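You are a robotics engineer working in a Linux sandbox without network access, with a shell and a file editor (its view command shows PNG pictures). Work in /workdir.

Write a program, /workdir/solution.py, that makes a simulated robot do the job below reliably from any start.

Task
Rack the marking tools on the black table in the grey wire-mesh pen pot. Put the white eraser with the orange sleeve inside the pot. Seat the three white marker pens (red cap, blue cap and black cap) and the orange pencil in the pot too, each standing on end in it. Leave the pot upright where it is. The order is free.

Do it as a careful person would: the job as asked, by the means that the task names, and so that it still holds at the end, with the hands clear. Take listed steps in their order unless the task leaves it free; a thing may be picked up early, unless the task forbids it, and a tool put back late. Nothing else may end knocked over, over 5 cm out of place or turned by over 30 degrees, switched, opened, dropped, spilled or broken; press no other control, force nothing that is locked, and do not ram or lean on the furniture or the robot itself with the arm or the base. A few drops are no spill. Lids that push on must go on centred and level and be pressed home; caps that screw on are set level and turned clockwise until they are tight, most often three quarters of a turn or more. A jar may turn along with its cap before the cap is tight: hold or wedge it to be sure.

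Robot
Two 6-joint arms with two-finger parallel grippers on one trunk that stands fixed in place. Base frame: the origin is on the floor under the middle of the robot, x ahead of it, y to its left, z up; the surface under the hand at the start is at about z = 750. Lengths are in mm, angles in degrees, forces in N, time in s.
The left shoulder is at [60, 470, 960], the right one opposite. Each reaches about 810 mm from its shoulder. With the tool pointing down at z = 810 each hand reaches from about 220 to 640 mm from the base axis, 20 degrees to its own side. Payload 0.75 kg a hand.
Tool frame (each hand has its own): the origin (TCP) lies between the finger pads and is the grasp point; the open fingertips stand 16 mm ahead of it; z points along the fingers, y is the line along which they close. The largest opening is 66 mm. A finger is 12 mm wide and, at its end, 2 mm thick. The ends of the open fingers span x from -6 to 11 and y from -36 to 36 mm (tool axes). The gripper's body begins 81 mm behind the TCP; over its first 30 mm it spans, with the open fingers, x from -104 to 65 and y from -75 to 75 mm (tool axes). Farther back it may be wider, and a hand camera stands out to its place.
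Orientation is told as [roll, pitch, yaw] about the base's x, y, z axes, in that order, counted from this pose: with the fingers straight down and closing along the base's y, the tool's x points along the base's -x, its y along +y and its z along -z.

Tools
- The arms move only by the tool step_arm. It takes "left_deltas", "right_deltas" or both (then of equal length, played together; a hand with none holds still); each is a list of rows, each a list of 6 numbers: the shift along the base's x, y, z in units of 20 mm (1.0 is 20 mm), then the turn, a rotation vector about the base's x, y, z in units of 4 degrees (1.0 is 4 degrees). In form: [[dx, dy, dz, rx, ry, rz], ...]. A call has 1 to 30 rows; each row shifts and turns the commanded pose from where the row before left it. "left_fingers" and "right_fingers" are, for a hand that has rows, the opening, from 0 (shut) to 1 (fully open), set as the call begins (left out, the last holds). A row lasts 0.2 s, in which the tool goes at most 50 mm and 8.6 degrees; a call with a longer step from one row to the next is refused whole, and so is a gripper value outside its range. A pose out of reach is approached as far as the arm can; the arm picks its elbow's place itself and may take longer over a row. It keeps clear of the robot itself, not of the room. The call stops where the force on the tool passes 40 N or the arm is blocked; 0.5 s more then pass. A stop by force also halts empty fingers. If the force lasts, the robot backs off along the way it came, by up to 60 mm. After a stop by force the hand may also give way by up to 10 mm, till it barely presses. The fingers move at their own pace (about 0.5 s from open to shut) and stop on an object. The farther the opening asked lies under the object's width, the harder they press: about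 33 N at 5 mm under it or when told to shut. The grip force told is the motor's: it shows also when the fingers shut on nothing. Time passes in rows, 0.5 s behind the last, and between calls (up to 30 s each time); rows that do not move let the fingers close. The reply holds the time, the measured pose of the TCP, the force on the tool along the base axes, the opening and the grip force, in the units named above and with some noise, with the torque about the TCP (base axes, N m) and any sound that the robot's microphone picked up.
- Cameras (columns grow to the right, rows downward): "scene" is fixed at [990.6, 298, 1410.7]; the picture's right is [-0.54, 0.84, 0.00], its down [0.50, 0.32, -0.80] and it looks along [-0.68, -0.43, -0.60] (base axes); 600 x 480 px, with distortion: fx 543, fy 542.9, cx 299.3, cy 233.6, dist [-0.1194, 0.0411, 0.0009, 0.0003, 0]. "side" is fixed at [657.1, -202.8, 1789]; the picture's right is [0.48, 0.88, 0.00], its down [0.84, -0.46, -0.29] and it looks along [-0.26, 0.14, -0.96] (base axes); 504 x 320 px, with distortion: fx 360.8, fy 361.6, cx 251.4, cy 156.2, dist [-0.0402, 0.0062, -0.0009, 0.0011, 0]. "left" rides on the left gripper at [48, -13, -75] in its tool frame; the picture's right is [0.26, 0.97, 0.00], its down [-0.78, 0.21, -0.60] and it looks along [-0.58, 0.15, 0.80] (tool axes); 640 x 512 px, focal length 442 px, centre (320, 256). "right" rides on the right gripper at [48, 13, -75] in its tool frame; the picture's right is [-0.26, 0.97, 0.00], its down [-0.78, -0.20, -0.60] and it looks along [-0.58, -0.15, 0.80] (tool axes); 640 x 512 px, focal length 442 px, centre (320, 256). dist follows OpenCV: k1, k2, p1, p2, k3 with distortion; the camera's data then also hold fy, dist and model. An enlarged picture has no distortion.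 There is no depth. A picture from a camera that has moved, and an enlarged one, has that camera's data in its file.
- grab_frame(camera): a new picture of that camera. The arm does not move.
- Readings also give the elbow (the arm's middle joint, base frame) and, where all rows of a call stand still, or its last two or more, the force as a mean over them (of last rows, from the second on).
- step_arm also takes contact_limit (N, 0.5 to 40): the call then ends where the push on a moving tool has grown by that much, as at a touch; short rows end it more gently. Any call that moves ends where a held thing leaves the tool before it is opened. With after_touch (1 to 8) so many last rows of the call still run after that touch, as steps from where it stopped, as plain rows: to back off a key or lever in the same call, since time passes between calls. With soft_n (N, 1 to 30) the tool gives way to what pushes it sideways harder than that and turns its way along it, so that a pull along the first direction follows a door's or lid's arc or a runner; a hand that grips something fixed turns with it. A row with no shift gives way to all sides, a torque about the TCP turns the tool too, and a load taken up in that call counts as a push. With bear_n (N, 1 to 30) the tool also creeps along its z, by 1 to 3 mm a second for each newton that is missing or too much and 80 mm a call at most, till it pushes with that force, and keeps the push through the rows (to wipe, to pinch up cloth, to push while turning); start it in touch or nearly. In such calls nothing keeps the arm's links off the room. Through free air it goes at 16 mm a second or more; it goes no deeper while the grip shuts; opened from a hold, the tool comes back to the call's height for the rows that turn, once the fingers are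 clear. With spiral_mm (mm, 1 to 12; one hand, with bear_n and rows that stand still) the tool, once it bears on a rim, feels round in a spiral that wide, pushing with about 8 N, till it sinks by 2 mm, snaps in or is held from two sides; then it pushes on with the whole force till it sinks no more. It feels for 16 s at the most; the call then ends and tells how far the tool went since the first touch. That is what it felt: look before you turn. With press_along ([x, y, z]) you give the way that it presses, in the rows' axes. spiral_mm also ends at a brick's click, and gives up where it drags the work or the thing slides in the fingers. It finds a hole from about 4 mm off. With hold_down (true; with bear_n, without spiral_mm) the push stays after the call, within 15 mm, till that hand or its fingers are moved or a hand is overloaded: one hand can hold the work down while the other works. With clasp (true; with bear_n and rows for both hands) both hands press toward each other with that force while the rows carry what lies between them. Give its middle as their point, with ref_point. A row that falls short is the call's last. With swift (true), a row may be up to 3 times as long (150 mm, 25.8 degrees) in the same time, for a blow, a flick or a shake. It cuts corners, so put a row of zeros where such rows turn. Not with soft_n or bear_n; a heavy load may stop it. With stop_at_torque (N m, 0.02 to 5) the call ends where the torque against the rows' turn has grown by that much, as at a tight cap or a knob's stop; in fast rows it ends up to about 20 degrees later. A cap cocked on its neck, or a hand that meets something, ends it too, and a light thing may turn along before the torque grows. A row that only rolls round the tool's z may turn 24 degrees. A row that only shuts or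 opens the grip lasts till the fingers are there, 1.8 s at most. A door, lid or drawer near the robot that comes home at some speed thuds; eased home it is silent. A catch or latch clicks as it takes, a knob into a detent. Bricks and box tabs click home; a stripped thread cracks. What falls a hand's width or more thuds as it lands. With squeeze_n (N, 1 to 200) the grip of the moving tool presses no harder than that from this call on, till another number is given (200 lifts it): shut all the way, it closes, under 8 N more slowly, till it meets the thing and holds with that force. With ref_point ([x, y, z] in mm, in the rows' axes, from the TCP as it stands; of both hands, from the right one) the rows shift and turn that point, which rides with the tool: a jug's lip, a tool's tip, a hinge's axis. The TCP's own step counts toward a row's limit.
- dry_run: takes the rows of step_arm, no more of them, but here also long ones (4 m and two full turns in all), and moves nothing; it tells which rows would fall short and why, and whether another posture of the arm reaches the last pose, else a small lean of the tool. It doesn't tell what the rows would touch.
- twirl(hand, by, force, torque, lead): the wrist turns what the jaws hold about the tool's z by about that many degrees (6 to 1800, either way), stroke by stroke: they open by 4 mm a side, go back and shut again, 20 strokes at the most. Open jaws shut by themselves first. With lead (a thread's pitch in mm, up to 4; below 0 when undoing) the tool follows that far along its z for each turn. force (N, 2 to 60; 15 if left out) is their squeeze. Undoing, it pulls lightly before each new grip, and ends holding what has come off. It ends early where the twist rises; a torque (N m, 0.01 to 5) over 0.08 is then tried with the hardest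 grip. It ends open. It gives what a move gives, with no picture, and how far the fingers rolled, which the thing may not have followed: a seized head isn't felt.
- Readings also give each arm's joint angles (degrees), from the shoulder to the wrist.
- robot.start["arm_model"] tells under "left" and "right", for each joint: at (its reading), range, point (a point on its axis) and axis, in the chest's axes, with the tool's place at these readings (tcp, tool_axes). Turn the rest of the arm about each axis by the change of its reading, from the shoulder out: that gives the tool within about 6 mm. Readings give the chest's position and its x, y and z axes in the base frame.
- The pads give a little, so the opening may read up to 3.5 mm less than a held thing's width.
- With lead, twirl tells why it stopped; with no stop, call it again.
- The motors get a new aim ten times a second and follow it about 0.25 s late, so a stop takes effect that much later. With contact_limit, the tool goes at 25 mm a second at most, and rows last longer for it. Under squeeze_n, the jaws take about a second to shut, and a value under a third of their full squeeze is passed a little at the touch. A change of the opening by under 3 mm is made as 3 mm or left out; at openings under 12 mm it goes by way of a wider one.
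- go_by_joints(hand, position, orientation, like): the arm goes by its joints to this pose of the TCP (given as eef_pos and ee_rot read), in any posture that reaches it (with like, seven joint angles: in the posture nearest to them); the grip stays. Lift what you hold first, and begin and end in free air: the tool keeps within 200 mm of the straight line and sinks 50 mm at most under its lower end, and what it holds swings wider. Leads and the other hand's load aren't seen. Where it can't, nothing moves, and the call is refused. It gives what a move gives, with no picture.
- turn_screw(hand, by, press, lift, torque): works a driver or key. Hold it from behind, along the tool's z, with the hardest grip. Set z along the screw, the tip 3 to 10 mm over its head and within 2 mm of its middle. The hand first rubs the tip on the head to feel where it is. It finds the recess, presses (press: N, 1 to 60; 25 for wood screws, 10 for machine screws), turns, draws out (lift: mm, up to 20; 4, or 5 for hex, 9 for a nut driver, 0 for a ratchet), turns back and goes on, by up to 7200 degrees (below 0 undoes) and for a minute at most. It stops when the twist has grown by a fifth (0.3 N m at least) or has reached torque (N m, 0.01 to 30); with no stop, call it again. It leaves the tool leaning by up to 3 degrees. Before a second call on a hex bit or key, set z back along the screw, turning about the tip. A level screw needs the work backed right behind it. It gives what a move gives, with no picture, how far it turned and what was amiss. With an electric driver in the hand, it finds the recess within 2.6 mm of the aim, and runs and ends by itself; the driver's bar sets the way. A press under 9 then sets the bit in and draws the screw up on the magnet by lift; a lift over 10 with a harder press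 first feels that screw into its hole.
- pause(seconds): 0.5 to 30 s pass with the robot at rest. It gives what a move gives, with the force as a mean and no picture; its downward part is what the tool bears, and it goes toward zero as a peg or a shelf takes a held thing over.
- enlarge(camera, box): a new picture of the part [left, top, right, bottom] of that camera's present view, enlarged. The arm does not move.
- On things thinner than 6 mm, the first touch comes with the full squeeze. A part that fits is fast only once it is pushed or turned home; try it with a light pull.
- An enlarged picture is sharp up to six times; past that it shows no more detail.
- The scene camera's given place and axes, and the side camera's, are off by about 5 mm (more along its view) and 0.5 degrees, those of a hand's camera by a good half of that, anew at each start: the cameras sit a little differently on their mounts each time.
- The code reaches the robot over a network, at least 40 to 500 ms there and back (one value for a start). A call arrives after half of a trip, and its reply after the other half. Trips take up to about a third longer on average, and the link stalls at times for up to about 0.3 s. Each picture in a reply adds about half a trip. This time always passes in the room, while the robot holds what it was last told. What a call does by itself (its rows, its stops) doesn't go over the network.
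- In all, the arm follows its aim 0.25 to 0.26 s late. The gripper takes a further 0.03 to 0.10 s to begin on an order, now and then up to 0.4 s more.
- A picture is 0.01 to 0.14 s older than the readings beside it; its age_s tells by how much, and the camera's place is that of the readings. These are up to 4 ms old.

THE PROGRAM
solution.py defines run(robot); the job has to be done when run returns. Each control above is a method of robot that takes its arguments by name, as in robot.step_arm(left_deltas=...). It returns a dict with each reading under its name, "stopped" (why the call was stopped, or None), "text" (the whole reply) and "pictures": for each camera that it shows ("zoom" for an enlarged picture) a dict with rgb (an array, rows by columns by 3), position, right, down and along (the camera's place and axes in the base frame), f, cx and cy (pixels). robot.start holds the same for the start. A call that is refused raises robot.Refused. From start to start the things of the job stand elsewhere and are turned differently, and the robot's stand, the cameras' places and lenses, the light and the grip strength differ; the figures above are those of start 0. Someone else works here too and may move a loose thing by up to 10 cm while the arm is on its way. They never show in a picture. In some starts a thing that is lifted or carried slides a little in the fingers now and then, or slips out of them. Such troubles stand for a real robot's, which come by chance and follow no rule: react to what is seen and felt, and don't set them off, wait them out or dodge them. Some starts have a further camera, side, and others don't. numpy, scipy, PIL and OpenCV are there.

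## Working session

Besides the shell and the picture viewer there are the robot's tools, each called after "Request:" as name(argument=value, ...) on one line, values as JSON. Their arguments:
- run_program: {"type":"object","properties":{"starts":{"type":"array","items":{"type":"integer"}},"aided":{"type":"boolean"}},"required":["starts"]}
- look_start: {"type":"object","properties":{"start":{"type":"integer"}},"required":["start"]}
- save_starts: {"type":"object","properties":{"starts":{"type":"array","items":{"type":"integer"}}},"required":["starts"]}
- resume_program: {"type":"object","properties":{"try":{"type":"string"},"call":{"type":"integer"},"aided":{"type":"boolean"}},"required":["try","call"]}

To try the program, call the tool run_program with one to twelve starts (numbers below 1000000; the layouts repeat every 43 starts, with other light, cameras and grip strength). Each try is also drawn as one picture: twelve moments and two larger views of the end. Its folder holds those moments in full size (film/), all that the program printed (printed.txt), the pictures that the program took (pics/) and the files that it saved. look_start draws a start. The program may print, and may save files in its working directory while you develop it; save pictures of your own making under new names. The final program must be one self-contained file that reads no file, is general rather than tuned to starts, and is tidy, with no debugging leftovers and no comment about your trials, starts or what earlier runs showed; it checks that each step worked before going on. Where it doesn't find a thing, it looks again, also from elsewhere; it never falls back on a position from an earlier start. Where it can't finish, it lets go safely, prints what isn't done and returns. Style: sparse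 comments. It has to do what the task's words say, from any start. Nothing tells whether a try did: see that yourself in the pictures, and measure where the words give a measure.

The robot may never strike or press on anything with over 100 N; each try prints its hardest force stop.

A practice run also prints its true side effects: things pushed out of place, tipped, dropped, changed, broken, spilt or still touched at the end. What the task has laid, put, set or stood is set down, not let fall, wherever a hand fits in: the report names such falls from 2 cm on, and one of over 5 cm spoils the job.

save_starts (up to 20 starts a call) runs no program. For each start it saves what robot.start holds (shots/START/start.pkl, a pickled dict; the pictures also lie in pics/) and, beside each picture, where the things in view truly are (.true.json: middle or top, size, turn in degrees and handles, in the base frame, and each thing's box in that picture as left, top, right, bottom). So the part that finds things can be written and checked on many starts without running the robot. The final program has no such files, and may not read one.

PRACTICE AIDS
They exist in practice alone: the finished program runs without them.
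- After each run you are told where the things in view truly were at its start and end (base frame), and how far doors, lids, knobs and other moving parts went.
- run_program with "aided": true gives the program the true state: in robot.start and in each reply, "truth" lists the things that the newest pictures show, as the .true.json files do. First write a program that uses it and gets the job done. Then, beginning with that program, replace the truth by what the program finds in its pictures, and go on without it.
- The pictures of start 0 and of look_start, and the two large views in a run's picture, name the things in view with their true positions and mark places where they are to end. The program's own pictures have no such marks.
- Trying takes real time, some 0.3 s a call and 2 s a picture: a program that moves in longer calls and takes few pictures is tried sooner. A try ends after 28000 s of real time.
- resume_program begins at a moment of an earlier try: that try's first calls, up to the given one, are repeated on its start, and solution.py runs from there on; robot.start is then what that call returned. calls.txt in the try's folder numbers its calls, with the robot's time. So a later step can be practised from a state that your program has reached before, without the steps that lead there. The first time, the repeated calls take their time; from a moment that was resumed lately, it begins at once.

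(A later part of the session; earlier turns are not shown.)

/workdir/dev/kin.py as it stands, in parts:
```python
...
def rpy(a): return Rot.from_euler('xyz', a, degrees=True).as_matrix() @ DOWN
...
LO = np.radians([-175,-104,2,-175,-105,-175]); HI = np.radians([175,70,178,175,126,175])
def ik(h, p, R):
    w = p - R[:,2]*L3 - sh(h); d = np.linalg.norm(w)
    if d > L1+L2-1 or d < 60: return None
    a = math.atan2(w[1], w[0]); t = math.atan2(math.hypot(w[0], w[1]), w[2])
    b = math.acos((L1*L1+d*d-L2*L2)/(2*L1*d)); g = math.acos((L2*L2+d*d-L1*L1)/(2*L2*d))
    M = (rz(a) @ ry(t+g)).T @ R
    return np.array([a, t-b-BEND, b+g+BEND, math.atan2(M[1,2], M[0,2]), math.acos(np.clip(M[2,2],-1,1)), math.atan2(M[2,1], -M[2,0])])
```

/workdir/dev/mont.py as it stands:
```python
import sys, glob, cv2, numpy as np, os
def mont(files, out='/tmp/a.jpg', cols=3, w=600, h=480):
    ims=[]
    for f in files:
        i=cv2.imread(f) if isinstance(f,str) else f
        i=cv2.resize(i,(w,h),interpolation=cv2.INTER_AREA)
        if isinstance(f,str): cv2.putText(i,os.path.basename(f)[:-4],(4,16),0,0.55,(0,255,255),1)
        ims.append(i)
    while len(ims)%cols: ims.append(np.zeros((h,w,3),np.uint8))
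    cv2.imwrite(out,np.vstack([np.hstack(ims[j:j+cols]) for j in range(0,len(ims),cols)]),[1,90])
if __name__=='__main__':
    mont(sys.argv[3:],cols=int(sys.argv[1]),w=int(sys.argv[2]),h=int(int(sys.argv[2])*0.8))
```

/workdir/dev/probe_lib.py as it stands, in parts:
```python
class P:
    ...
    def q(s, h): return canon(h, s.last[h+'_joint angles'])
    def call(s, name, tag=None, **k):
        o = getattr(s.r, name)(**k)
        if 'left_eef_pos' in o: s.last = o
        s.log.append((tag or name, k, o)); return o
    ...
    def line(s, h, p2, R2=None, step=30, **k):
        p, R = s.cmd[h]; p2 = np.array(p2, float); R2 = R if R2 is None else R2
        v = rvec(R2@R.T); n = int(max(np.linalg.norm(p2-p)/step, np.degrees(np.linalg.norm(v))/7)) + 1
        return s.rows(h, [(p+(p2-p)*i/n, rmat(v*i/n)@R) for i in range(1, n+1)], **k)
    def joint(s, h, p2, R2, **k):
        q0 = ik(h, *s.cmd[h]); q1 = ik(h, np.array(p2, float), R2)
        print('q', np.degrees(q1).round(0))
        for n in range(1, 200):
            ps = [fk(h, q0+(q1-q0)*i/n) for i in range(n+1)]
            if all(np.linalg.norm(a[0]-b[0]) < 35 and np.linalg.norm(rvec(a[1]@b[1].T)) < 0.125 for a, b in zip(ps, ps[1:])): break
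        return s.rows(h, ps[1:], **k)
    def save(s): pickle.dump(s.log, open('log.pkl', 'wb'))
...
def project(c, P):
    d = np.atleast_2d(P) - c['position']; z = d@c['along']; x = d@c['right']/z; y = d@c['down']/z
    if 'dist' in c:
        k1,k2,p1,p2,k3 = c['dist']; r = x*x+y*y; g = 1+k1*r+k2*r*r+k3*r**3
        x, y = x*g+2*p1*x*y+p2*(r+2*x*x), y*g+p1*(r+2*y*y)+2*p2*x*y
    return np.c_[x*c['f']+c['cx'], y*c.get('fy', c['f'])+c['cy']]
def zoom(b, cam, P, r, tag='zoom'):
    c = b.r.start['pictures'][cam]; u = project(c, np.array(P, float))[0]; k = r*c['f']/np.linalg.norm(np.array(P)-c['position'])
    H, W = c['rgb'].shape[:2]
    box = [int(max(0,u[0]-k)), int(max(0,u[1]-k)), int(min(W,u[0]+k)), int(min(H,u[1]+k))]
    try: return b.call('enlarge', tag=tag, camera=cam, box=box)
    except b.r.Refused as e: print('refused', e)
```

View /tmp/b.jpg

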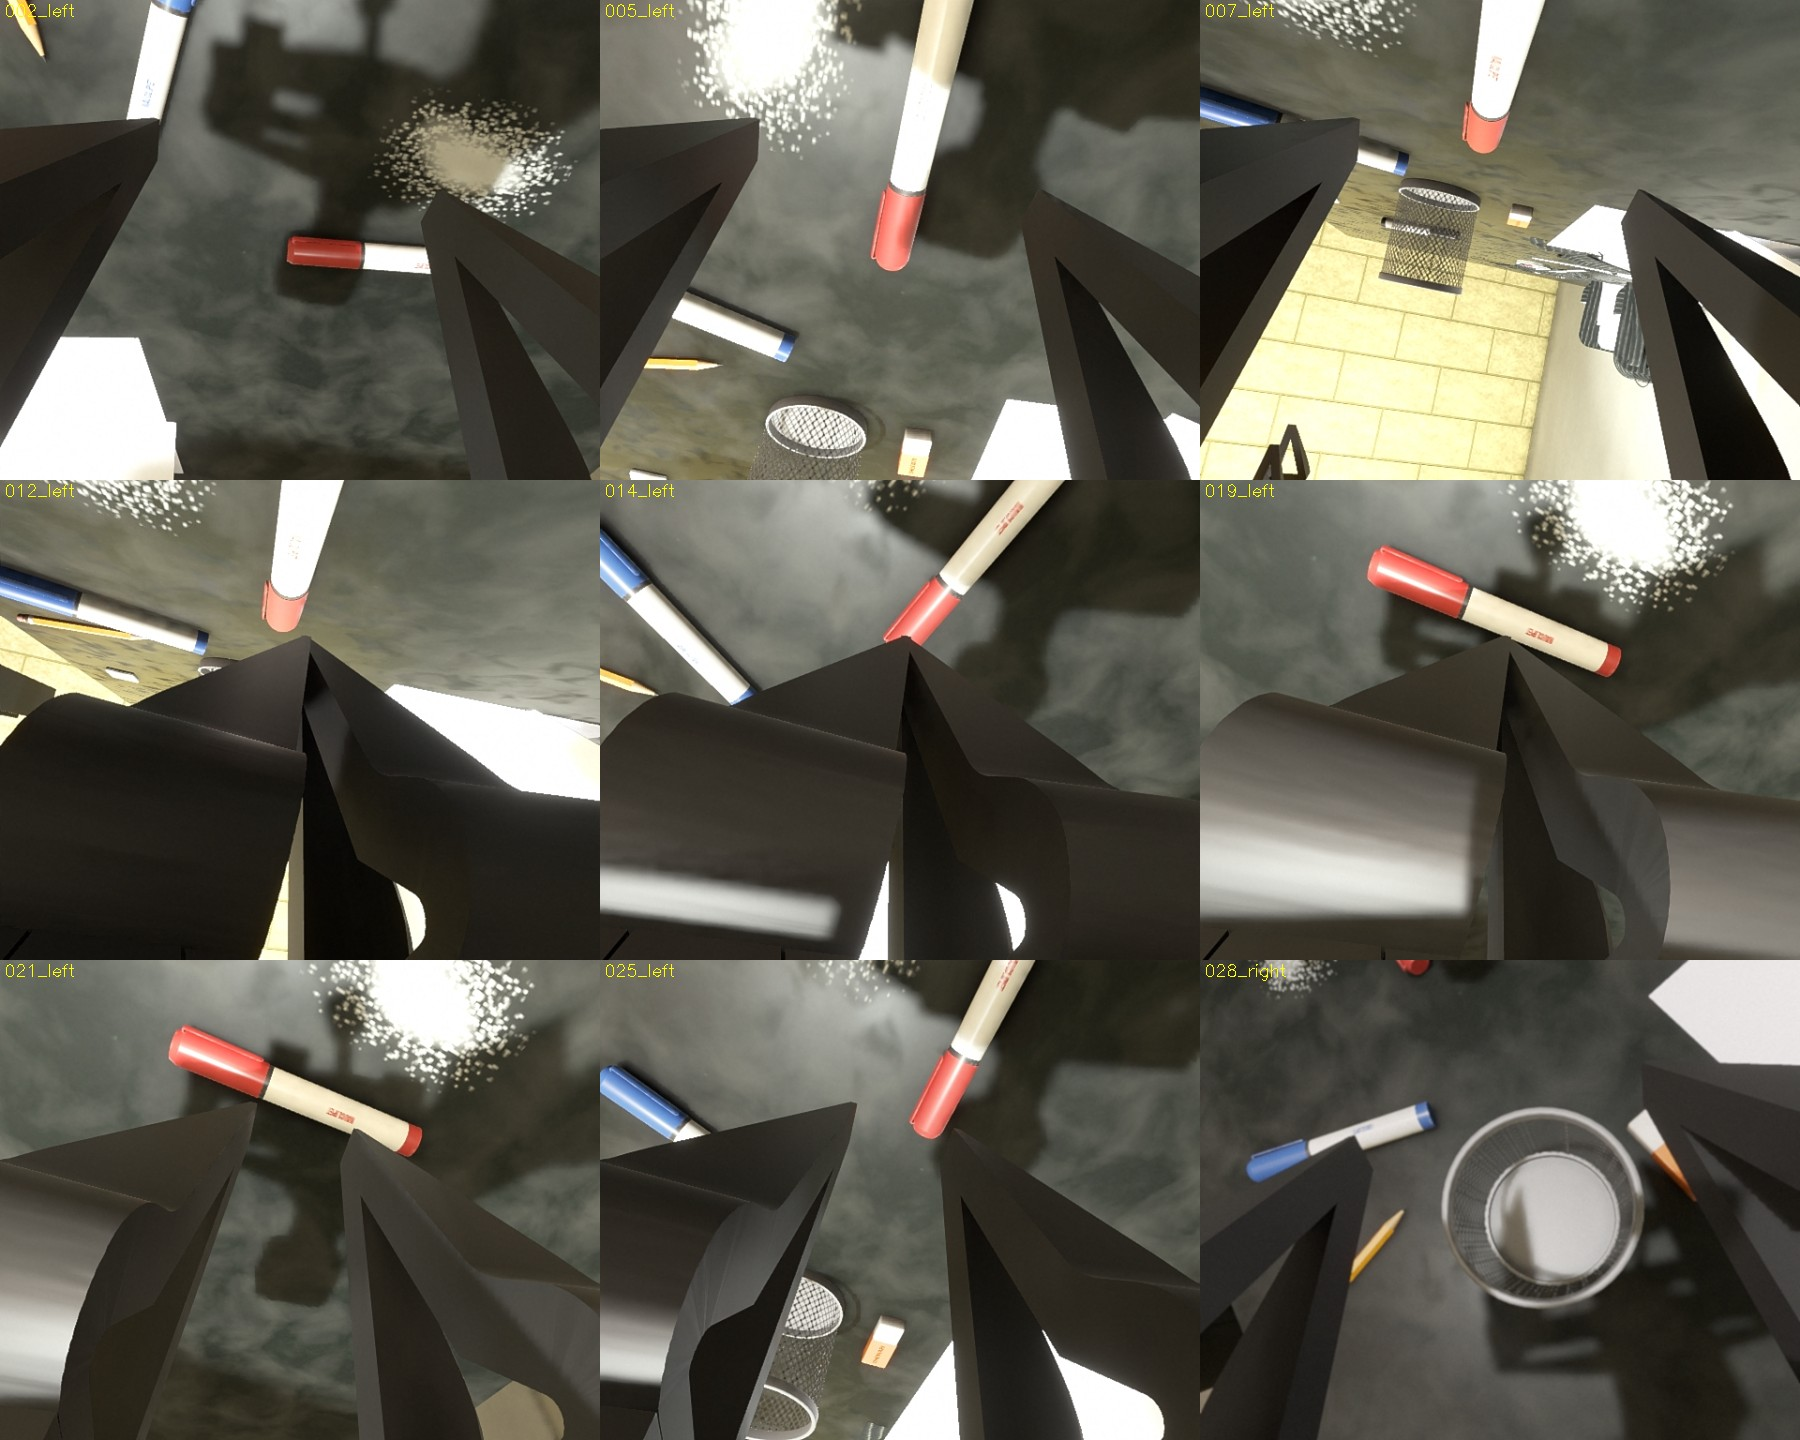

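View /tmp/a.jpg

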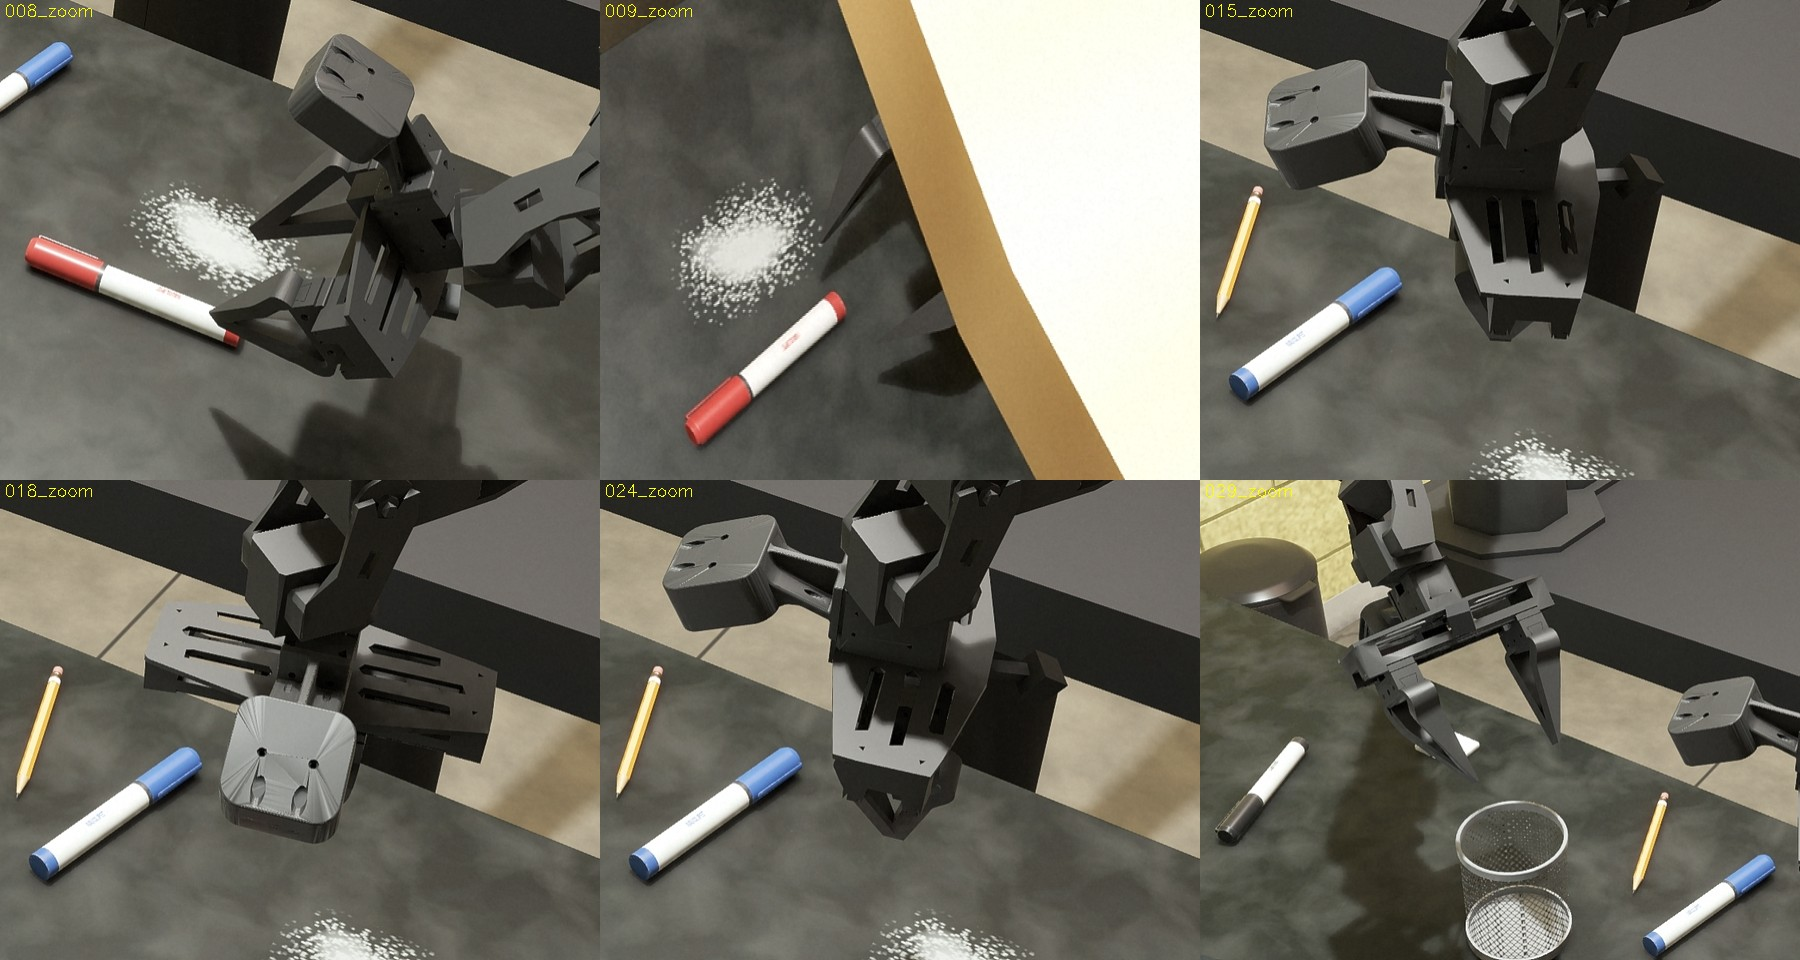

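```bash
cd /workdir/dev && cat > meas.py <<'E'
from kin import *
import json
exec(open('probe_lib.py').read())
def cam(f):
    c={k:(np.array(v) if isinstance(v,list) else v) for k,v in json.load(open(f+'.json')).items()}; c['rgb']=cv2.imread(f+'.png'); return c
def strip(c,C,yaw,z=None,L=90,W=22,k=8):
    u=np.array([math.cos(math.radians(yaw)),math.sin(math.radians(yaw)),0]); d=np.array(C)-c['position']; v=np.cross(u,d); v/=np.linalg.norm(v)
    if z: v=np.cross([0,0,1.],u)
    S,T=np.meshgrid(np.arange(-L*k,L*k)/k,np.arange(-W*k,W*k)/k)
    uv=project(c,np.array(C)+S.reshape(-1,1)*u+T.reshape(-1,1)*v).astype(np.float32).reshape(*S.shape,2)
    im=cv2.remap(c['rgb'],uv[...,0],uv[...,1],cv2.INTER_CUBIC)
    for s in range(-L,L,5):
        cv2.line(im,((s+L)*k,0),((s+L)*k,20 if s%10 else 35),(0,255,0),1)
        if s%10==0: cv2.putText(im,str(s),((s+L)*k,50),0,0.5,(0,255,0),1)
    for t in range(-W+2,W,5): cv2.line(im,(0,(t+W)*k),(25,(t+W)*k),(0,255,0),1)
    return im
d='../runs/003_start0/pics/'
a=strip(cam(d+'002_zoom'),[499,140,759],-84); b=strip(cam(d+'003_zoom'),[585,-126,762],102,z=1); c=strip(cam(d+'004_zoom'),[360,-92,753.5],20,W=12)
cv2.imwrite('/tmp/a.jpg',np.vstack([a,b,c]))
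c=cam(d+'001_zoom'); im=cv2.resize(c['rgb'],None,fx=2,fy=2,interpolation=cv2.INTER_CUBIC)
from scipy.optimize import least_squares
cv2.imwrite('/tmp/b.jpg',im[60:900,280:900])
E
python3 meas.py
```

```text
(no output)
```

View /tmp/a.jpg

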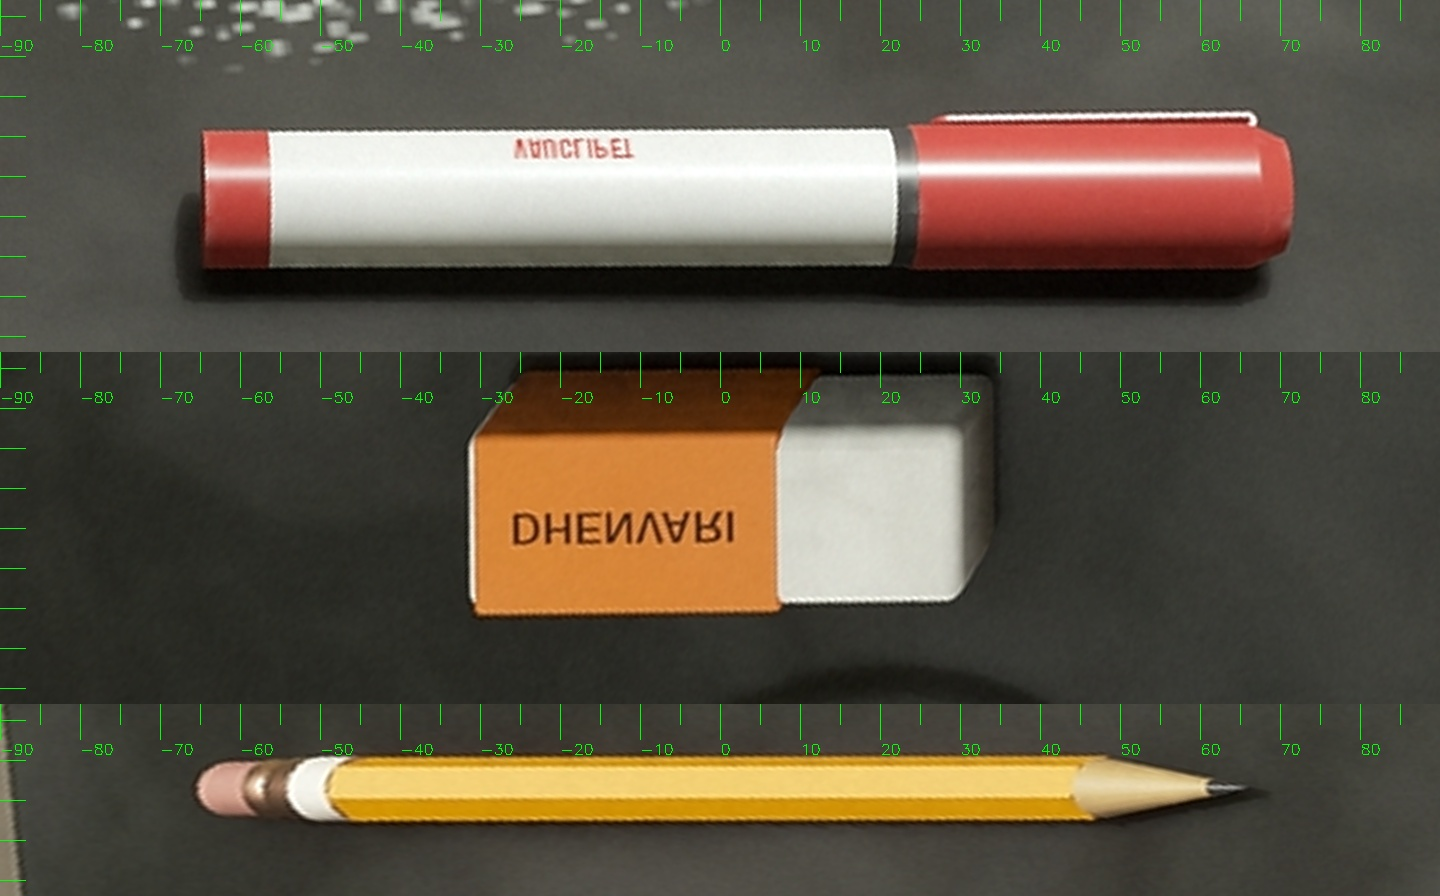

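View /tmp/b.jpg

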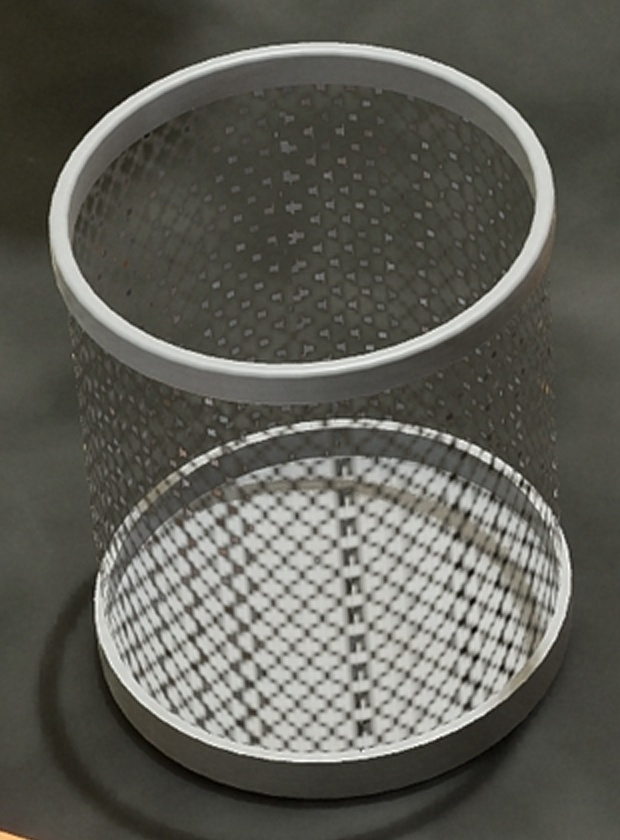

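```bash
cd /workdir/dev && cat > p2.py <<'E'
def best(h, p, fn):
    out = []
    for a in range(0, 360, 5):
        R = fn(math.radians(a)); q = ik(h, p, R)
        if q is not None and np.all(q > LO+.15) and np.all(q < HI-.15) and q[4] > .4: out.append((R[2,2], a, R))
    return min(out)[2]
def run(robot):
    b = P(robot)
    C = robot.start['pictures']['scene']['position']
    p = np.array([450., 130, 920]); d = (p-C)/np.linalg.norm(p-C)
    e1 = np.cross(d, [0,0,1.]); e1 /= np.linalg.norm(e1); e2 = np.cross(d, e1)
    def fy(a, s=1):
        z = e1*math.cos(a)+e2*math.sin(a); return np.c_[np.cross(s*d, z), s*d, z]
    def fx(a, s=1):
        z = e1*math.cos(a)+e2*math.sin(a); return np.c_[s*d, np.cross(z, s*d), z]
    for f, s in ((fy,1),(fx,1),(fy,-1)):
        R = best('left', p, lambda a: f(a, s))
        b.joint('left', p, R, left_fingers=22/66)
        b.line('left', p)
        zoom(b, 'scene', p-R[:,2]*45, 85)
    b.save()
E
cat kin.py probe_lib.py p2.py > ../solution.py
```

```text
(no output)
```

Request:
run_program(starts=[0])

```text
start 0: the program ran to its end; ended at 28 s after 11 calls; force stops 0; side effects: none; picture: runs/005_start0/film.png
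truly, at the start (base frame, mm): eraser middle [585.0, -126.0, 756.0], turned 102.0 degrees; pen pot middle [500.0, -124.0, 799.0], turned -90.0 degrees; marker pen middle [499.0, 140.0, 759.0], turned -84.0 degrees; marker pen middle [400.0, -8.0, 759.0], turned 166.0 degrees; marker pen middle [492.0, -416.0, 759.0], turned 19.0 degrees; orange pencil middle [360.0, -92.0, 753.0], turned 20.0 degrees; white tailor's chalk middle [350.0, -324.0, 753.0], turned -90.0 degrees
truly, at the end (base frame, mm): eraser middle [585.0, -126.0, 756.0], turned 102.0 degrees; pen pot middle [500.0, -124.0, 799.0], turned -90.0 degrees; marker pen middle [499.0, 140.0, 759.0], turned -84.0 degrees; marker pen middle [400.0, -8.0, 759.0], turned 166.0 degrees; marker pen middle [492.0, -416.0, 759.0], turned 19.0 degrees; orange pencil middle [360.0, -92.0, 753.0], turned 20.0 degrees; white tailor's chalk middle [350.0, -324.0, 753.0], turned -90.0 degrees
q [-51.  18. 105.  57.  32. 166.]
left t 10.1 cmd [450. 130. 920.] off [-3.3  2.  -9. ] [2.2 0.7 1.2] F [9.4, -13.8, -4.5] w 21.6 None []
left t 11.2 cmd [450. 130. 920.] off [-3.2  2.3 -9. ] [2.3 0.6 1.1] F [8.2, -13.3, -5.2] w 21.6 None []
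q [-55.  27.  88.  46.  60. -95.]
left t 21.0 cmd [450. 130. 920.] off [-2.7  4.1  5. ] [ 0.1  0.  -1. ] F [-7.8, 12.2, -0.9] w 21.6 None []
left t 22.1 cmd [450. 130. 920.] off [-2.9  3.8  5. ] [-0.1 -0.  -0.9] F [-4.8, 9.1, 1.6] w 21.6 None []
q [-55.  27.  88.  46.  60.  -5.]
left t 26.0 cmd [450. 130. 920.] off [-4.4  2.5  5.4] [-0.4  1.6 -0.2] F [-10.0, 14.2, -0.5] w 21.6 None []
left t 27.0 cmd [450. 130. 920.] off [-4.3  2.4  5.5] [-0.3  1.6 -0.2] F [-10.6, 13.7, -1.1] w 21.6 None []
```

```bash
cd /workdir/dev && cat > meas2.py <<'E'
from kin import *
exec(open('probe_lib.py').read())
log=pickle.load(open('../runs/005_start0/log.pkl','rb'))
outs=[];k=6
for tag,a,o in log:
    if 'left_eef_pos' in o: p,R=np.array(o['left_eef_pos']),rpy(o['left_ee_rot'])
    if tag=='zoom':
        c=o['pictures']['zoom']; ax=[0,1,0][len(outs)]
        S,T=np.meshgrid(np.arange(-50*k,50*k)/k,np.arange(-110*k,30*k)/k)
        uv=project(c,p+S.reshape(-1,1)*R[:,ax]+T.reshape(-1,1)*R[:,2]).astype(np.float32).reshape(*S.shape,2)
        im=cv2.remap(c['rgb'][...,::-1],uv[...,0],uv[...,1],cv2.INTER_CUBIC)
        im=np.clip(im*2.0,0,255).astype(np.uint8)
        for s in range(-50,50,10):
            cv2.putText(im,str(s),((s+50)*k,15),0,0.45,(0,255,0),1)
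            for t in range(-110,30,10): cv2.circle(im,((s+50)*k,(t+110)*k),2,(0,255,0),-1)
        for t in range(-100,30,10): cv2.putText(im,str(t),(3,(t+110)*k),0,0.45,(0,255,0),1)
        outs.append(im)
cv2.imwrite('/tmp/a.jpg',np.hstack(outs))
E
python3 meas2.py
```

```text
(no output)
```

View /tmp/a.jpg

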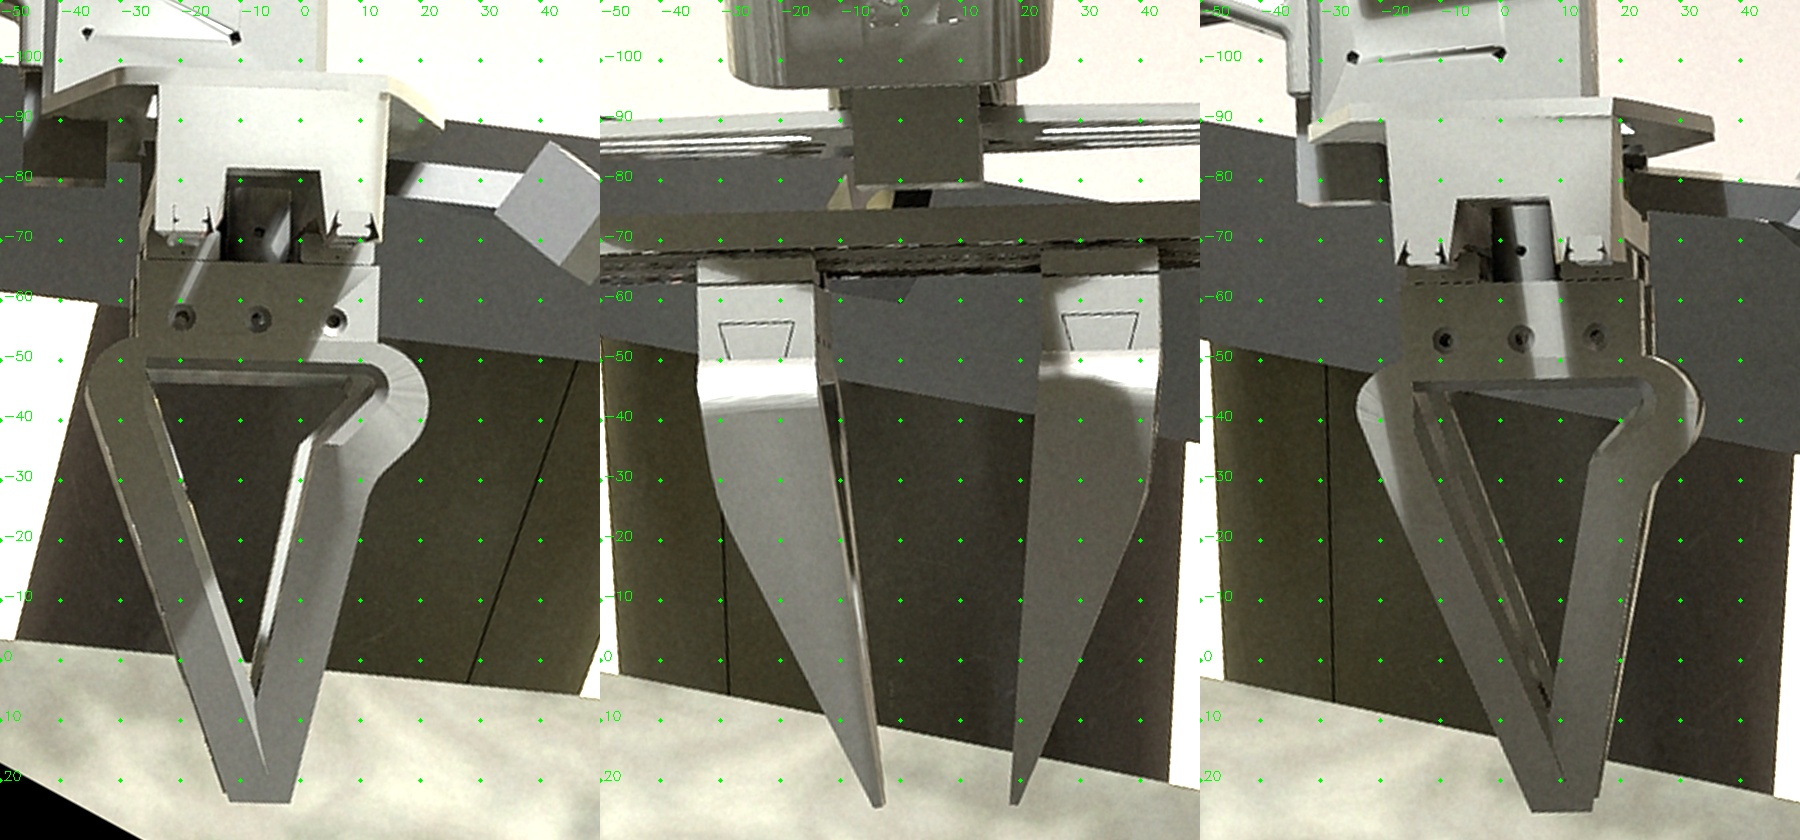

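```bash
cd /workdir/dev && cat > a_geom.py <<'E'
import math

import cv2
import numpy as np
from scipy.spatial.transform import Rotation

TABLE = 750.0
UP = np.array([0.0, 0.0, 1.0])
DOWN = np.diag([-1.0, 1.0, -1.0])
HANDS = ("left", "right")
rad = math.radians
norm = np.linalg.norm


def vec(*values):
    return np.array(values, float)


def unit(v):
    return v / (norm(v, axis=-1, keepdims=True) + 1e-12)


def rot_y(a):
    c, s = math.cos(a), math.sin(a)
    return np.array([[c, 0, s], [0, 1, 0], [-s, 0, c]])


def rot_z(a):
    c, s = math.cos(a), math.sin(a)
    return np.array([[c, -s, 0], [s, c, 0], [0, 0, 1]])


def rot_of(v):
    return cv2.Rodrigues(np.asarray(v, float))[0]


def turn_of(R):
    return Rotation.from_matrix(R).as_rotvec()


def heading(v):
    return math.atan2(v[1], v[0])


def wrap(a):
    return (a + math.pi) % (2 * math.pi) - math.pi


class Pose:
    def __init__(self, p=(0, 0, 0), R=None):
        self.p = np.array(p, float)
        self.R = np.eye(3) if R is None else R

    def __matmul__(self, other):
        return Pose(self.p + self.R @ other.p, self.R @ other.R)

    def __call__(self, points):
        return np.asarray(points, float) @ self.R.T + self.p

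    def inv(self):
        return Pose(-self.R.T @ self.p, self.R.T)

    def moved(self, shift, turn=None):
        return Pose(self.p + shift, self.R if turn is None else rot_of(turn) @ self.R)

    def minus(self, other):
        return np.r_[self.p - other.p, turn_of(self.R @ other.R.T)]

    def toward(self, other, share):
        d = other.minus(self) * share
        return self.moved(d[:3], d[3:])


E
cat > b_view.py <<'E'
# ---------------------------------------------------------------- pictures

LAYERS = ("white", "grey", "red", "blue", "orange", "dark")
WHITE, GREY, RED, BLUE, ORANGE, DARK = range(6)


def layers_of(rgb):
    r, g, b = cv2.split(rgb)
    grey = (r + g + b) / 3
    return np.stack([np.minimum(np.minimum(r, g), b), grey, r - np.maximum(g, b), b - r,
                     np.minimum(r, 1.3 * g) - b, -np.maximum(np.maximum(r, g), b)])


def sample(image, uv):
    flat = uv.reshape(-1, uv.shape[-2], 2).astype(np.float32) if uv.ndim > 2 else uv[None].astype(np.float32)
    out = cv2.remap(image, flat, None, cv2.INTER_LINEAR, borderMode=cv2.BORDER_REPLICATE)
    return out.reshape(uv.shape[:-1] + image.shape[2:])


class View:
    def __init__(self, picture):
        self.rgb = np.asarray(picture["rgb"])[..., :3].astype(np.float32)
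        axes = np.c_[picture["right"], picture["down"], picture["along"]]
        self.pose = Pose(picture["position"], Rotation.from_matrix(axes).as_matrix())
        self.f = vec(picture["f"], picture.get("fy", picture["f"]))
        self.c = vec(picture["cx"], picture["cy"])
        self.dist = picture.get("dist")
        self.size = vec(self.rgb.shape[1], self.rgb.shape[0])
        self.clear = np.ones(self.rgb.shape[:2], np.float32)
        self.clear[[0, 1, -2, -1]] = 0
        self.clear[:, [0, 1, -2, -1]] = 0
        self.cache = {}

    def pixels(self, points, pose=None):
        pose = pose or self.pose
        d = (np.asarray(points) - pose.p) @ pose.R
        xy = np.clip(d[..., :2] / np.maximum(d[..., 2:], 1.0), -4, 4)
        if self.dist is not None:
            k1, k2, p1, p2, k3 = self.dist
            x, y = xy[..., 0], xy[..., 1]
            r = np.minimum(x * x + y * y, 1.2)
            g = 1 + r * (k1 + r * (k2 + r * k3))
            xy = np.stack([x * g + 2 * p1 * x * y + p2 * (r + 2 * x * x),
                           y * g + p1 * (r + 2 * y * y) + 2 * p2 * x * y], -1)
        return xy * self.f + self.c

    def scale(self, point, pose=None):
        pose = pose or self.pose
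        return self.f[0] / max((point - pose.p) @ pose.R[:, 2], 20.0)

    def shows(self, uv):
        return sample(self.clear, uv) > 0.9

    def layers(self, blur):
        if blur not in self.cache:
            self.cache[blur] = layers_of(cv2.GaussianBlur(self.rgb, (0, 0), blur))
        return self.cache[blur]

    def hide(self, points, margin=3):
        uv = np.clip(self.pixels(points), -3000, 3000)
        hull = cv2.convexHull(uv.round().astype(np.int32))
        cv2.fillConvexPoly(self.clear, hull, 0)
        cv2.polylines(self.clear, [hull], True, 0, 2 * margin + 1)


E
cat > c_model.py <<'E'
# ---------------------------------------------------------------- shapes
# An outline is a table of rows: point, tangent, outward direction, layer, weight, ridge width.

def outline_rows(points, tangent, outward, layer, weight=1.0, ridge=0.0):
    rows = np.empty((len(points), 12))
    rows[:, :3], rows[:, 3:6], rows[:, 6:9] = points, tangent, outward
    rows[:, 9:] = layer, weight, ridge
    return rows


class Rod:
    """Round about its x axis. Sides are (from, to, radii, layer), rings (place, radius, way, layer, is an end)."""

    def __init__(self, length, radius, sides, rings):
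        self.length, self.radius, self.sides, self.rings = length, radius, sides, rings
        self.rest = radius
        self.width = 2 * radius

    def outline(self, eye):
        x = vec(1, 0, 0)
        away = max(math.hypot(eye[1], eye[2]), self.radius + 1)
        front = unit(vec(0, eye[1], eye[2]))
        side = np.cross(x, front)
        out = []
        for s0, s1, r0, r1, layer in self.sides:
            t = np.linspace(0, 1, max(2, int((s1 - s0) / 4)))[:, None]
            s, r = s0 + (s1 - s0) * t, r0 + (r1 - r0) * t
            for sign in (-1, 1):
                n = sign * side * np.sqrt(1 - (r / away) ** 2) + front * r / away
                tangent = x + n * (r1 - r0) / (s1 - s0)
                out.append(outline_rows(s * x + r * n, tangent, n, layer, 0.4 if layer == DARK else 1))
        for s, r, way, layer, end in self.rings:
            faces_eye = end and (eye[0] - s) * way > 0
            limit = 0.75 * math.acos(r / away * (-1 if faces_eye else 1))
            a = np.linspace(-limit, limit, 7 if r > 5 else 3)[:, None]
            n = (-front if faces_eye else front) * np.cos(a) + side * np.sin(a)
            out.append(outline_rows(s * x + r * n, np.cross(x, n), way * x, layer, 0.4 if layer == DARK else 1))
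        return np.vstack(out)


def marker(colour):
    sides = [(-57, 16, 8.55, 8.55, WHITE), (24, 61, 8.9, 8.9, colour), (-66, -61, 8.55, 8.55, colour)]
    rings = [(-59.5, 8.55, -1, WHITE, False), (18.5, 8.55, 1, WHITE, False),
             (-67.5, 8.4, -1, colour, True), (67.3, 7.2, 1, colour, True)]
    if colour != DARK:
        rings.append((21.2, 8.9, -1, colour, False))
    return Rod(135, 9, sides, rings)


def pencil():
    sides = [(-45, 44, 3.75, 3.75, ORANGE), (49, 57, 2.9, 1.5, GREY), (-62.5, -59.5, 3.2, 3.2, GREY)]
    rings = [(-47.5, 3.7, -1, ORANGE, False), (-64, 2.4, -1, GREY, True), (60, 0.9, 1, GREY, False)]
    return Rod(128, 3.6, sides, rings)


class Eraser:
    length, width, radius, rest = 62, 22, 11, 6

    def outline(self, eye):
        out = []
        for x0, x1, hy, hz, layer in ((-30.3, 7.3, 11.2, 6.1, ORANGE), (7.3, 30.8, 10.6, 5.6, WHITE)):
            mid, half = vec((x0 + x1) / 2, 0, 0), vec((x1 - x0) / 2, hy, hz)
            for k in range(3):
                i, j = (k + 1) % 3, (k + 2) % 3
                for si in (-1, 1):
                    for sj in (-1, 1):
                        n_i, n_j, along = np.eye(3)[i] * si, np.eye(3)[j] * sj, np.eye(3)[k]
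                        edge = mid + n_i * half + n_j * half
                        seen = [(eye - edge) @ n > 0 for n in (n_i, n_j)]
                        inner = 1 if layer == ORANGE else -1
                        for m, n in enumerate((n_i, n_j)):
                            if n[0] == inner:
                                seen[m] = False
                        if seen[0] == seen[1]:
                            continue
                        t = np.linspace(-1, 1, int(half[k] / 1.7))[:, None] * (half[k] - 2)
                        out.append(outline_rows(edge + t * along, along, n_j if seen[0] else n_i, layer))
        return np.vstack(out)


class Pot:
    radius, inner, height, floor, rest = 40, 36.5, 98, 3, 0

    def outline(self, eye):
        a = np.linspace(0, 2 * math.pi, 60, endpoint=False)
        n = np.c_[np.cos(a), np.sin(a), 0 * a]
        tangent = np.cross(UP, n)
        return np.vstack([outline_rows(38.4 * n + 97.5 * UP, tangent, n, GREY, 1, 3.0),
                          outline_rows(39.0 * n + 10 * UP, tangent, n, GREY, 0.6, 2.0)])


SHAPES = {"pot": Pot(), "eraser": Eraser(), "pencil": pencil(),
          "red marker": marker(RED), "blue marker": marker(BLUE), "black marker": marker(DARK)}
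TOOLS = [name for name in SHAPES if name != "pot"]


def lying(name, x, y, yaw):
    return Pose((x, y, TABLE + SHAPES[name].rest), rot_z(yaw))


class Trace:
    """An outline as it falls in a picture."""

    def __init__(self, view, name, pose, camera=None):
        camera = camera or view.pose
        rows = SHAPES[name].outline(pose.inv()(camera.p))
        self.view, self.name, self.points = view, name, rows[:, :3]
        self.layer, self.weight = rows[:, 9].astype(int), rows[:, 10]
        uv, ahead, out = view.pixels(pose(np.stack([rows[:, :3], rows[:, :3] + 0.2 * rows[:, 3:6],
                                                    rows[:, :3] + 0.2 * rows[:, 6:9]])), camera)
        normal = unit((ahead - uv)[:, ::-1] * (1, -1))
        self.uv, self.normal = uv, normal * np.sign(((out - uv) * normal).sum(1) + 1e-12)[:, None]
        depth = (pose(self.points) - camera.p) @ camera.R[:, 2]
        self.ridge = rows[:, 11] * view.f[0] / np.maximum(depth, 20)
        self.weight = self.weight * (depth > 20)

    def contrast(self, uv, reach, blur):
        """How much the places uv (points x tries x 2) look like this outline."""
        stack = self.view.layers(blur)
        out = np.zeros(uv.shape[:2], np.float32)
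        for layer in np.unique(self.layer):
            k = self.layer == layer
            ridge = self.ridge[k].max() > 0
            step = (self.normal[k] * (np.maximum(0.5 * self.ridge[k] + 0.8 * reach, 1.5)[:, None]
                                      if ridge else reach))[:, None]
            inner, outer = sample(stack[layer], uv[k] - step), sample(stack[layer], uv[k] + step)
            level = sample(stack[GREY], uv[k])
            if ridge:
                out[k] = (level - 0.35 * (inner + outer) - 0.3 * np.maximum(inner, outer)) / (0.2 * level + 10)
            else:
                out[k] = (inner - outer) / (0.25 * level + (8 if layer == DARK else 14))
        return out

    def votes(self, shifts, reach, blur):
        uv = self.uv[:, None] + shifts[None]
        seen = self.view.shows(uv) * self.weight[:, None]
        return (np.tanh(self.contrast(uv, reach, blur)) * seen).sum(0), seen.sum(0)

    def match(self, reach=1.5):
        """Share of the visible outline that is confirmed, and share of the outline that is visible."""
        got, seen = self.votes(np.zeros((1, 2)), reach, 0.8)
        return got[0] / max(seen[0], 1), seen[0] / max(self.weight.sum(), 1)

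    def edges(self, span):
        """Nearest fitting edges within span pixels: model points, picture places, normals, weights."""
        t = np.arange(-span, span + 0.1, 0.5)
        uv = self.uv[:, None] + t[None, :, None] * self.normal[:, None]
        raw = self.contrast(uv, 1.5, 0.8)
        seen = self.view.shows(uv)
        best = np.argmax(np.minimum(raw, 1 + 0.1 * raw) * seen * np.exp(-0.5 * (t / span) ** 2), 1)
        rows = np.arange(len(raw))
        for _ in range(3):
            best = np.clip(best, 1, len(t) - 2)
            best = best + np.argmax(np.stack([raw[rows, best + i] for i in (-1, 0, 1)]), 0) - 1
        ok = (best > 0) & (best < len(t) - 1)
        best = np.clip(best, 1, len(t) - 2)
        a, b, c = (raw[rows, best + i] for i in (-1, 0, 1))
        offset = t[best] + 0.5 * np.clip(0.5 * (a - c) / np.minimum(a - 2 * b + c, -1e-6), -1, 1)
        weight = self.weight * np.clip(b, 0, 1) * ok * seen[rows, best] * (b > 0.15)
        k = weight > 0
        return self.points[k], (self.uv + offset[:, None] * self.normal)[k], self.normal[k], weight[k]


class Unknown:
    """A pose to be fitted; spread holds its standard deviations (mm, degrees) along the given axes."""

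    def __init__(self, pose, spread, axes=None, prior=None):
        self.pose, self.prior = pose, prior or pose
        self.axes = np.eye(3) if axes is None else axes
        self.spread = np.maximum(np.r_[spread[:3], np.radians(spread[3:])], 1e-6)
        self.basis = np.kron(np.eye(2), self.axes) * self.spread

    def strain(self):
        return np.linalg.solve(self.basis, self.pose.minus(self.prior))


def fit(sights, spans=(8, 5, 3, 2.5)):
    """Fits things and cameras to the edges. A sight is (view, carrier, camera on it, name, thing)."""
    unknowns = list({id(u): u for s in sights for u in (s[1], s[4])}.values())
    slot = {id(u): slice(6 * i, 6 * i + 6) for i, u in enumerate(unknowns)}
    n = 6 * len(unknowns)
    H = np.eye(n)
    for span in spans:
        found = [Trace(view, name, thing.pose, carrier.pose @ mount).edges(span)
                 for view, carrier, mount, name, thing in sights]
        for step in range(4):
            H = np.eye(n)
            g = np.concatenate([u.strain() for u in unknowns])
            for (view, carrier, mount, _, thing), (points, uv, normal, weight) in zip(sights, found):
                if len(points) < 4:
                    continue
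                X = thing.pose(points)
                px = view.pixels(X + np.r_[np.zeros((1, 3)), 0.05 * np.eye(3)][:, None], carrier.pose @ mount)
                miss = ((px - uv) * normal).sum(2)
                slope = (miss[1:] - miss[0]).T / 0.05
                J = np.zeros((len(X), n))
                for u, sign in ((thing, 1), (carrier, -1)):
                    J[:, slot[id(u)]] += sign * np.c_[slope, np.cross(X - u.pose.p, slope)] @ u.basis
                soft = max(0.6, span / 2 ** (step + 1))
                w = 0.5 * weight / (1 + (miss[0] / soft) ** 2)
                H += J.T @ (J * w[:, None])
                g += J.T @ (w * miss[0])
            d = -np.linalg.solve(H, g)
            for u in unknowns:
                change = u.basis @ d[slot[id(u)]]
                u.pose = u.pose.moved(change[:3], change[3:])
    cov = np.linalg.inv(H)
    for u in unknowns:
        u.cov = u.basis @ cov[slot[id(u)], slot[id(u)]] @ u.basis.T


E
cat > dv.py <<'E'
import pickle, json, glob, os, sys, time
np.set_printoptions(precision=1, suppress=True, linewidth=200)
def truth_things(tr, view=None):
    out=[]
    for t in tr:
        n={'pen pot':'pot','eraser':'eraser','orange pencil':'pencil','marker pen':'marker'}.get(t['name'])
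        if n: out.append((n,t))
    return out
def start_truth(i):
    s=pickle.load(open(f'/workdir/shots/{i}/start.pkl','rb'))
    v=View(s['pictures']['scene']); res={}
    for n,t in truth_things(json.load(open(f'/workdir/shots/{i}/pics/000_scene.true.json'))['things']):
        x,y,_=t['centre']; yaw=rad(t['yaw'])
        if n=='marker':
            P=lying('red marker',x,y,yaw); P=P.moved(P.R[:,1]*-0.0)
            c=np.median(sample(v.rgb,v.pixels(P([[a,b,0] for a in range(30,60,4) for b in (-3,0,3)]))),0)
            res.setdefault('m',[]).append((c,P))
        else: res[n]=lying(n,x,y,yaw)
    m=res.pop('m'); m.sort(key=lambda a:a[0][0]-a[0][2])
    for n,(c,P) in zip(['blue marker','black marker','red marker'],m): res[n]=P
    return s,res
def draw(view, items, gain=1.0):
    im=np.clip(view.rgb[...,::-1]*gain,0,255).astype(np.uint8).copy()
    im[view.clear<0.5]=im[view.clear<0.5]//2+np.array([40,0,0],np.uint8)
    for it in items:
        name,pose,cam=it[:3]; col=it[3] if len(it)>3 else (0,255,0)
        t=Trace(view,name,pose,cam)
        for u in t.uv:
            if np.all(np.abs(u)<3000): cv2.circle(im,(int(round(u[0]*4)),int(round(u[1]*4))),4,col,-1,cv2.LINE_AA,2)
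    return im
from mont import mont
def tool_pose(o,h): return Pose(o[h+'_eef_pos'], Rotation.from_euler('xyz',o[h+'_ee_rot'],degrees=True).as_matrix()@DOWN)
def deg6(d): return np.r_[d[:3],np.degrees(d[3:])]
E
cat > t1.py <<'E'
for f in ('a_geom','b_view','c_model','dv'): exec(open(f+'.py').read())
s,tr=start_truth(0)
ims=[]
for k,n in ((1,'pot'),(2,'red marker'),(3,'eraser'),(4,'pencil')):
    c=json.load(open(f'../runs/003_start0/pics/00{k}_zoom.json')); c['rgb']=cv2.imread(f'../runs/003_start0/pics/00{k}_zoom.png')[...,::-1]
    v=View(c); cam=Unknown(v.pose,[0]*6); th=Unknown(tr[n],[10,10,0,0,0,5]); t0=time.time()
    fit([(v,cam,Pose(),n,th)],(14,8,5,3,2.5)); print(n,deg6(th.pose.minus(tr[n])),Trace(v,n,th.pose).match(),time.time()-t0)
    ims.append(draw(v,[(n,th.pose,None)]))
mont(ims,cols=2,w=750,h=600)
E
python3 t1.py
```

```text
pot [ 1.6 -1.   0.  -0.   0.  -6.2] (np.float64(0.5013044853655932), np.float64(1.0)) 0.024288654327392578
red marker [ 3.6 -2.1 -0.   0.   0.  -0.3] (np.float64(0.8967271742000374), np.float64(1.0)) 0.013765335083007812
eraser [ 0.4 -0.4 -0.  -0.  -0.  -0.6] (np.float64(0.7052442508084433), np.float64(1.0)) 0.01712632179260254
pencil [ 2.  -1.3  0.  -0.   0.   0. ] (np.float64(0.8886638386327712), np.float64(1.0)) 0.012389183044433594
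```

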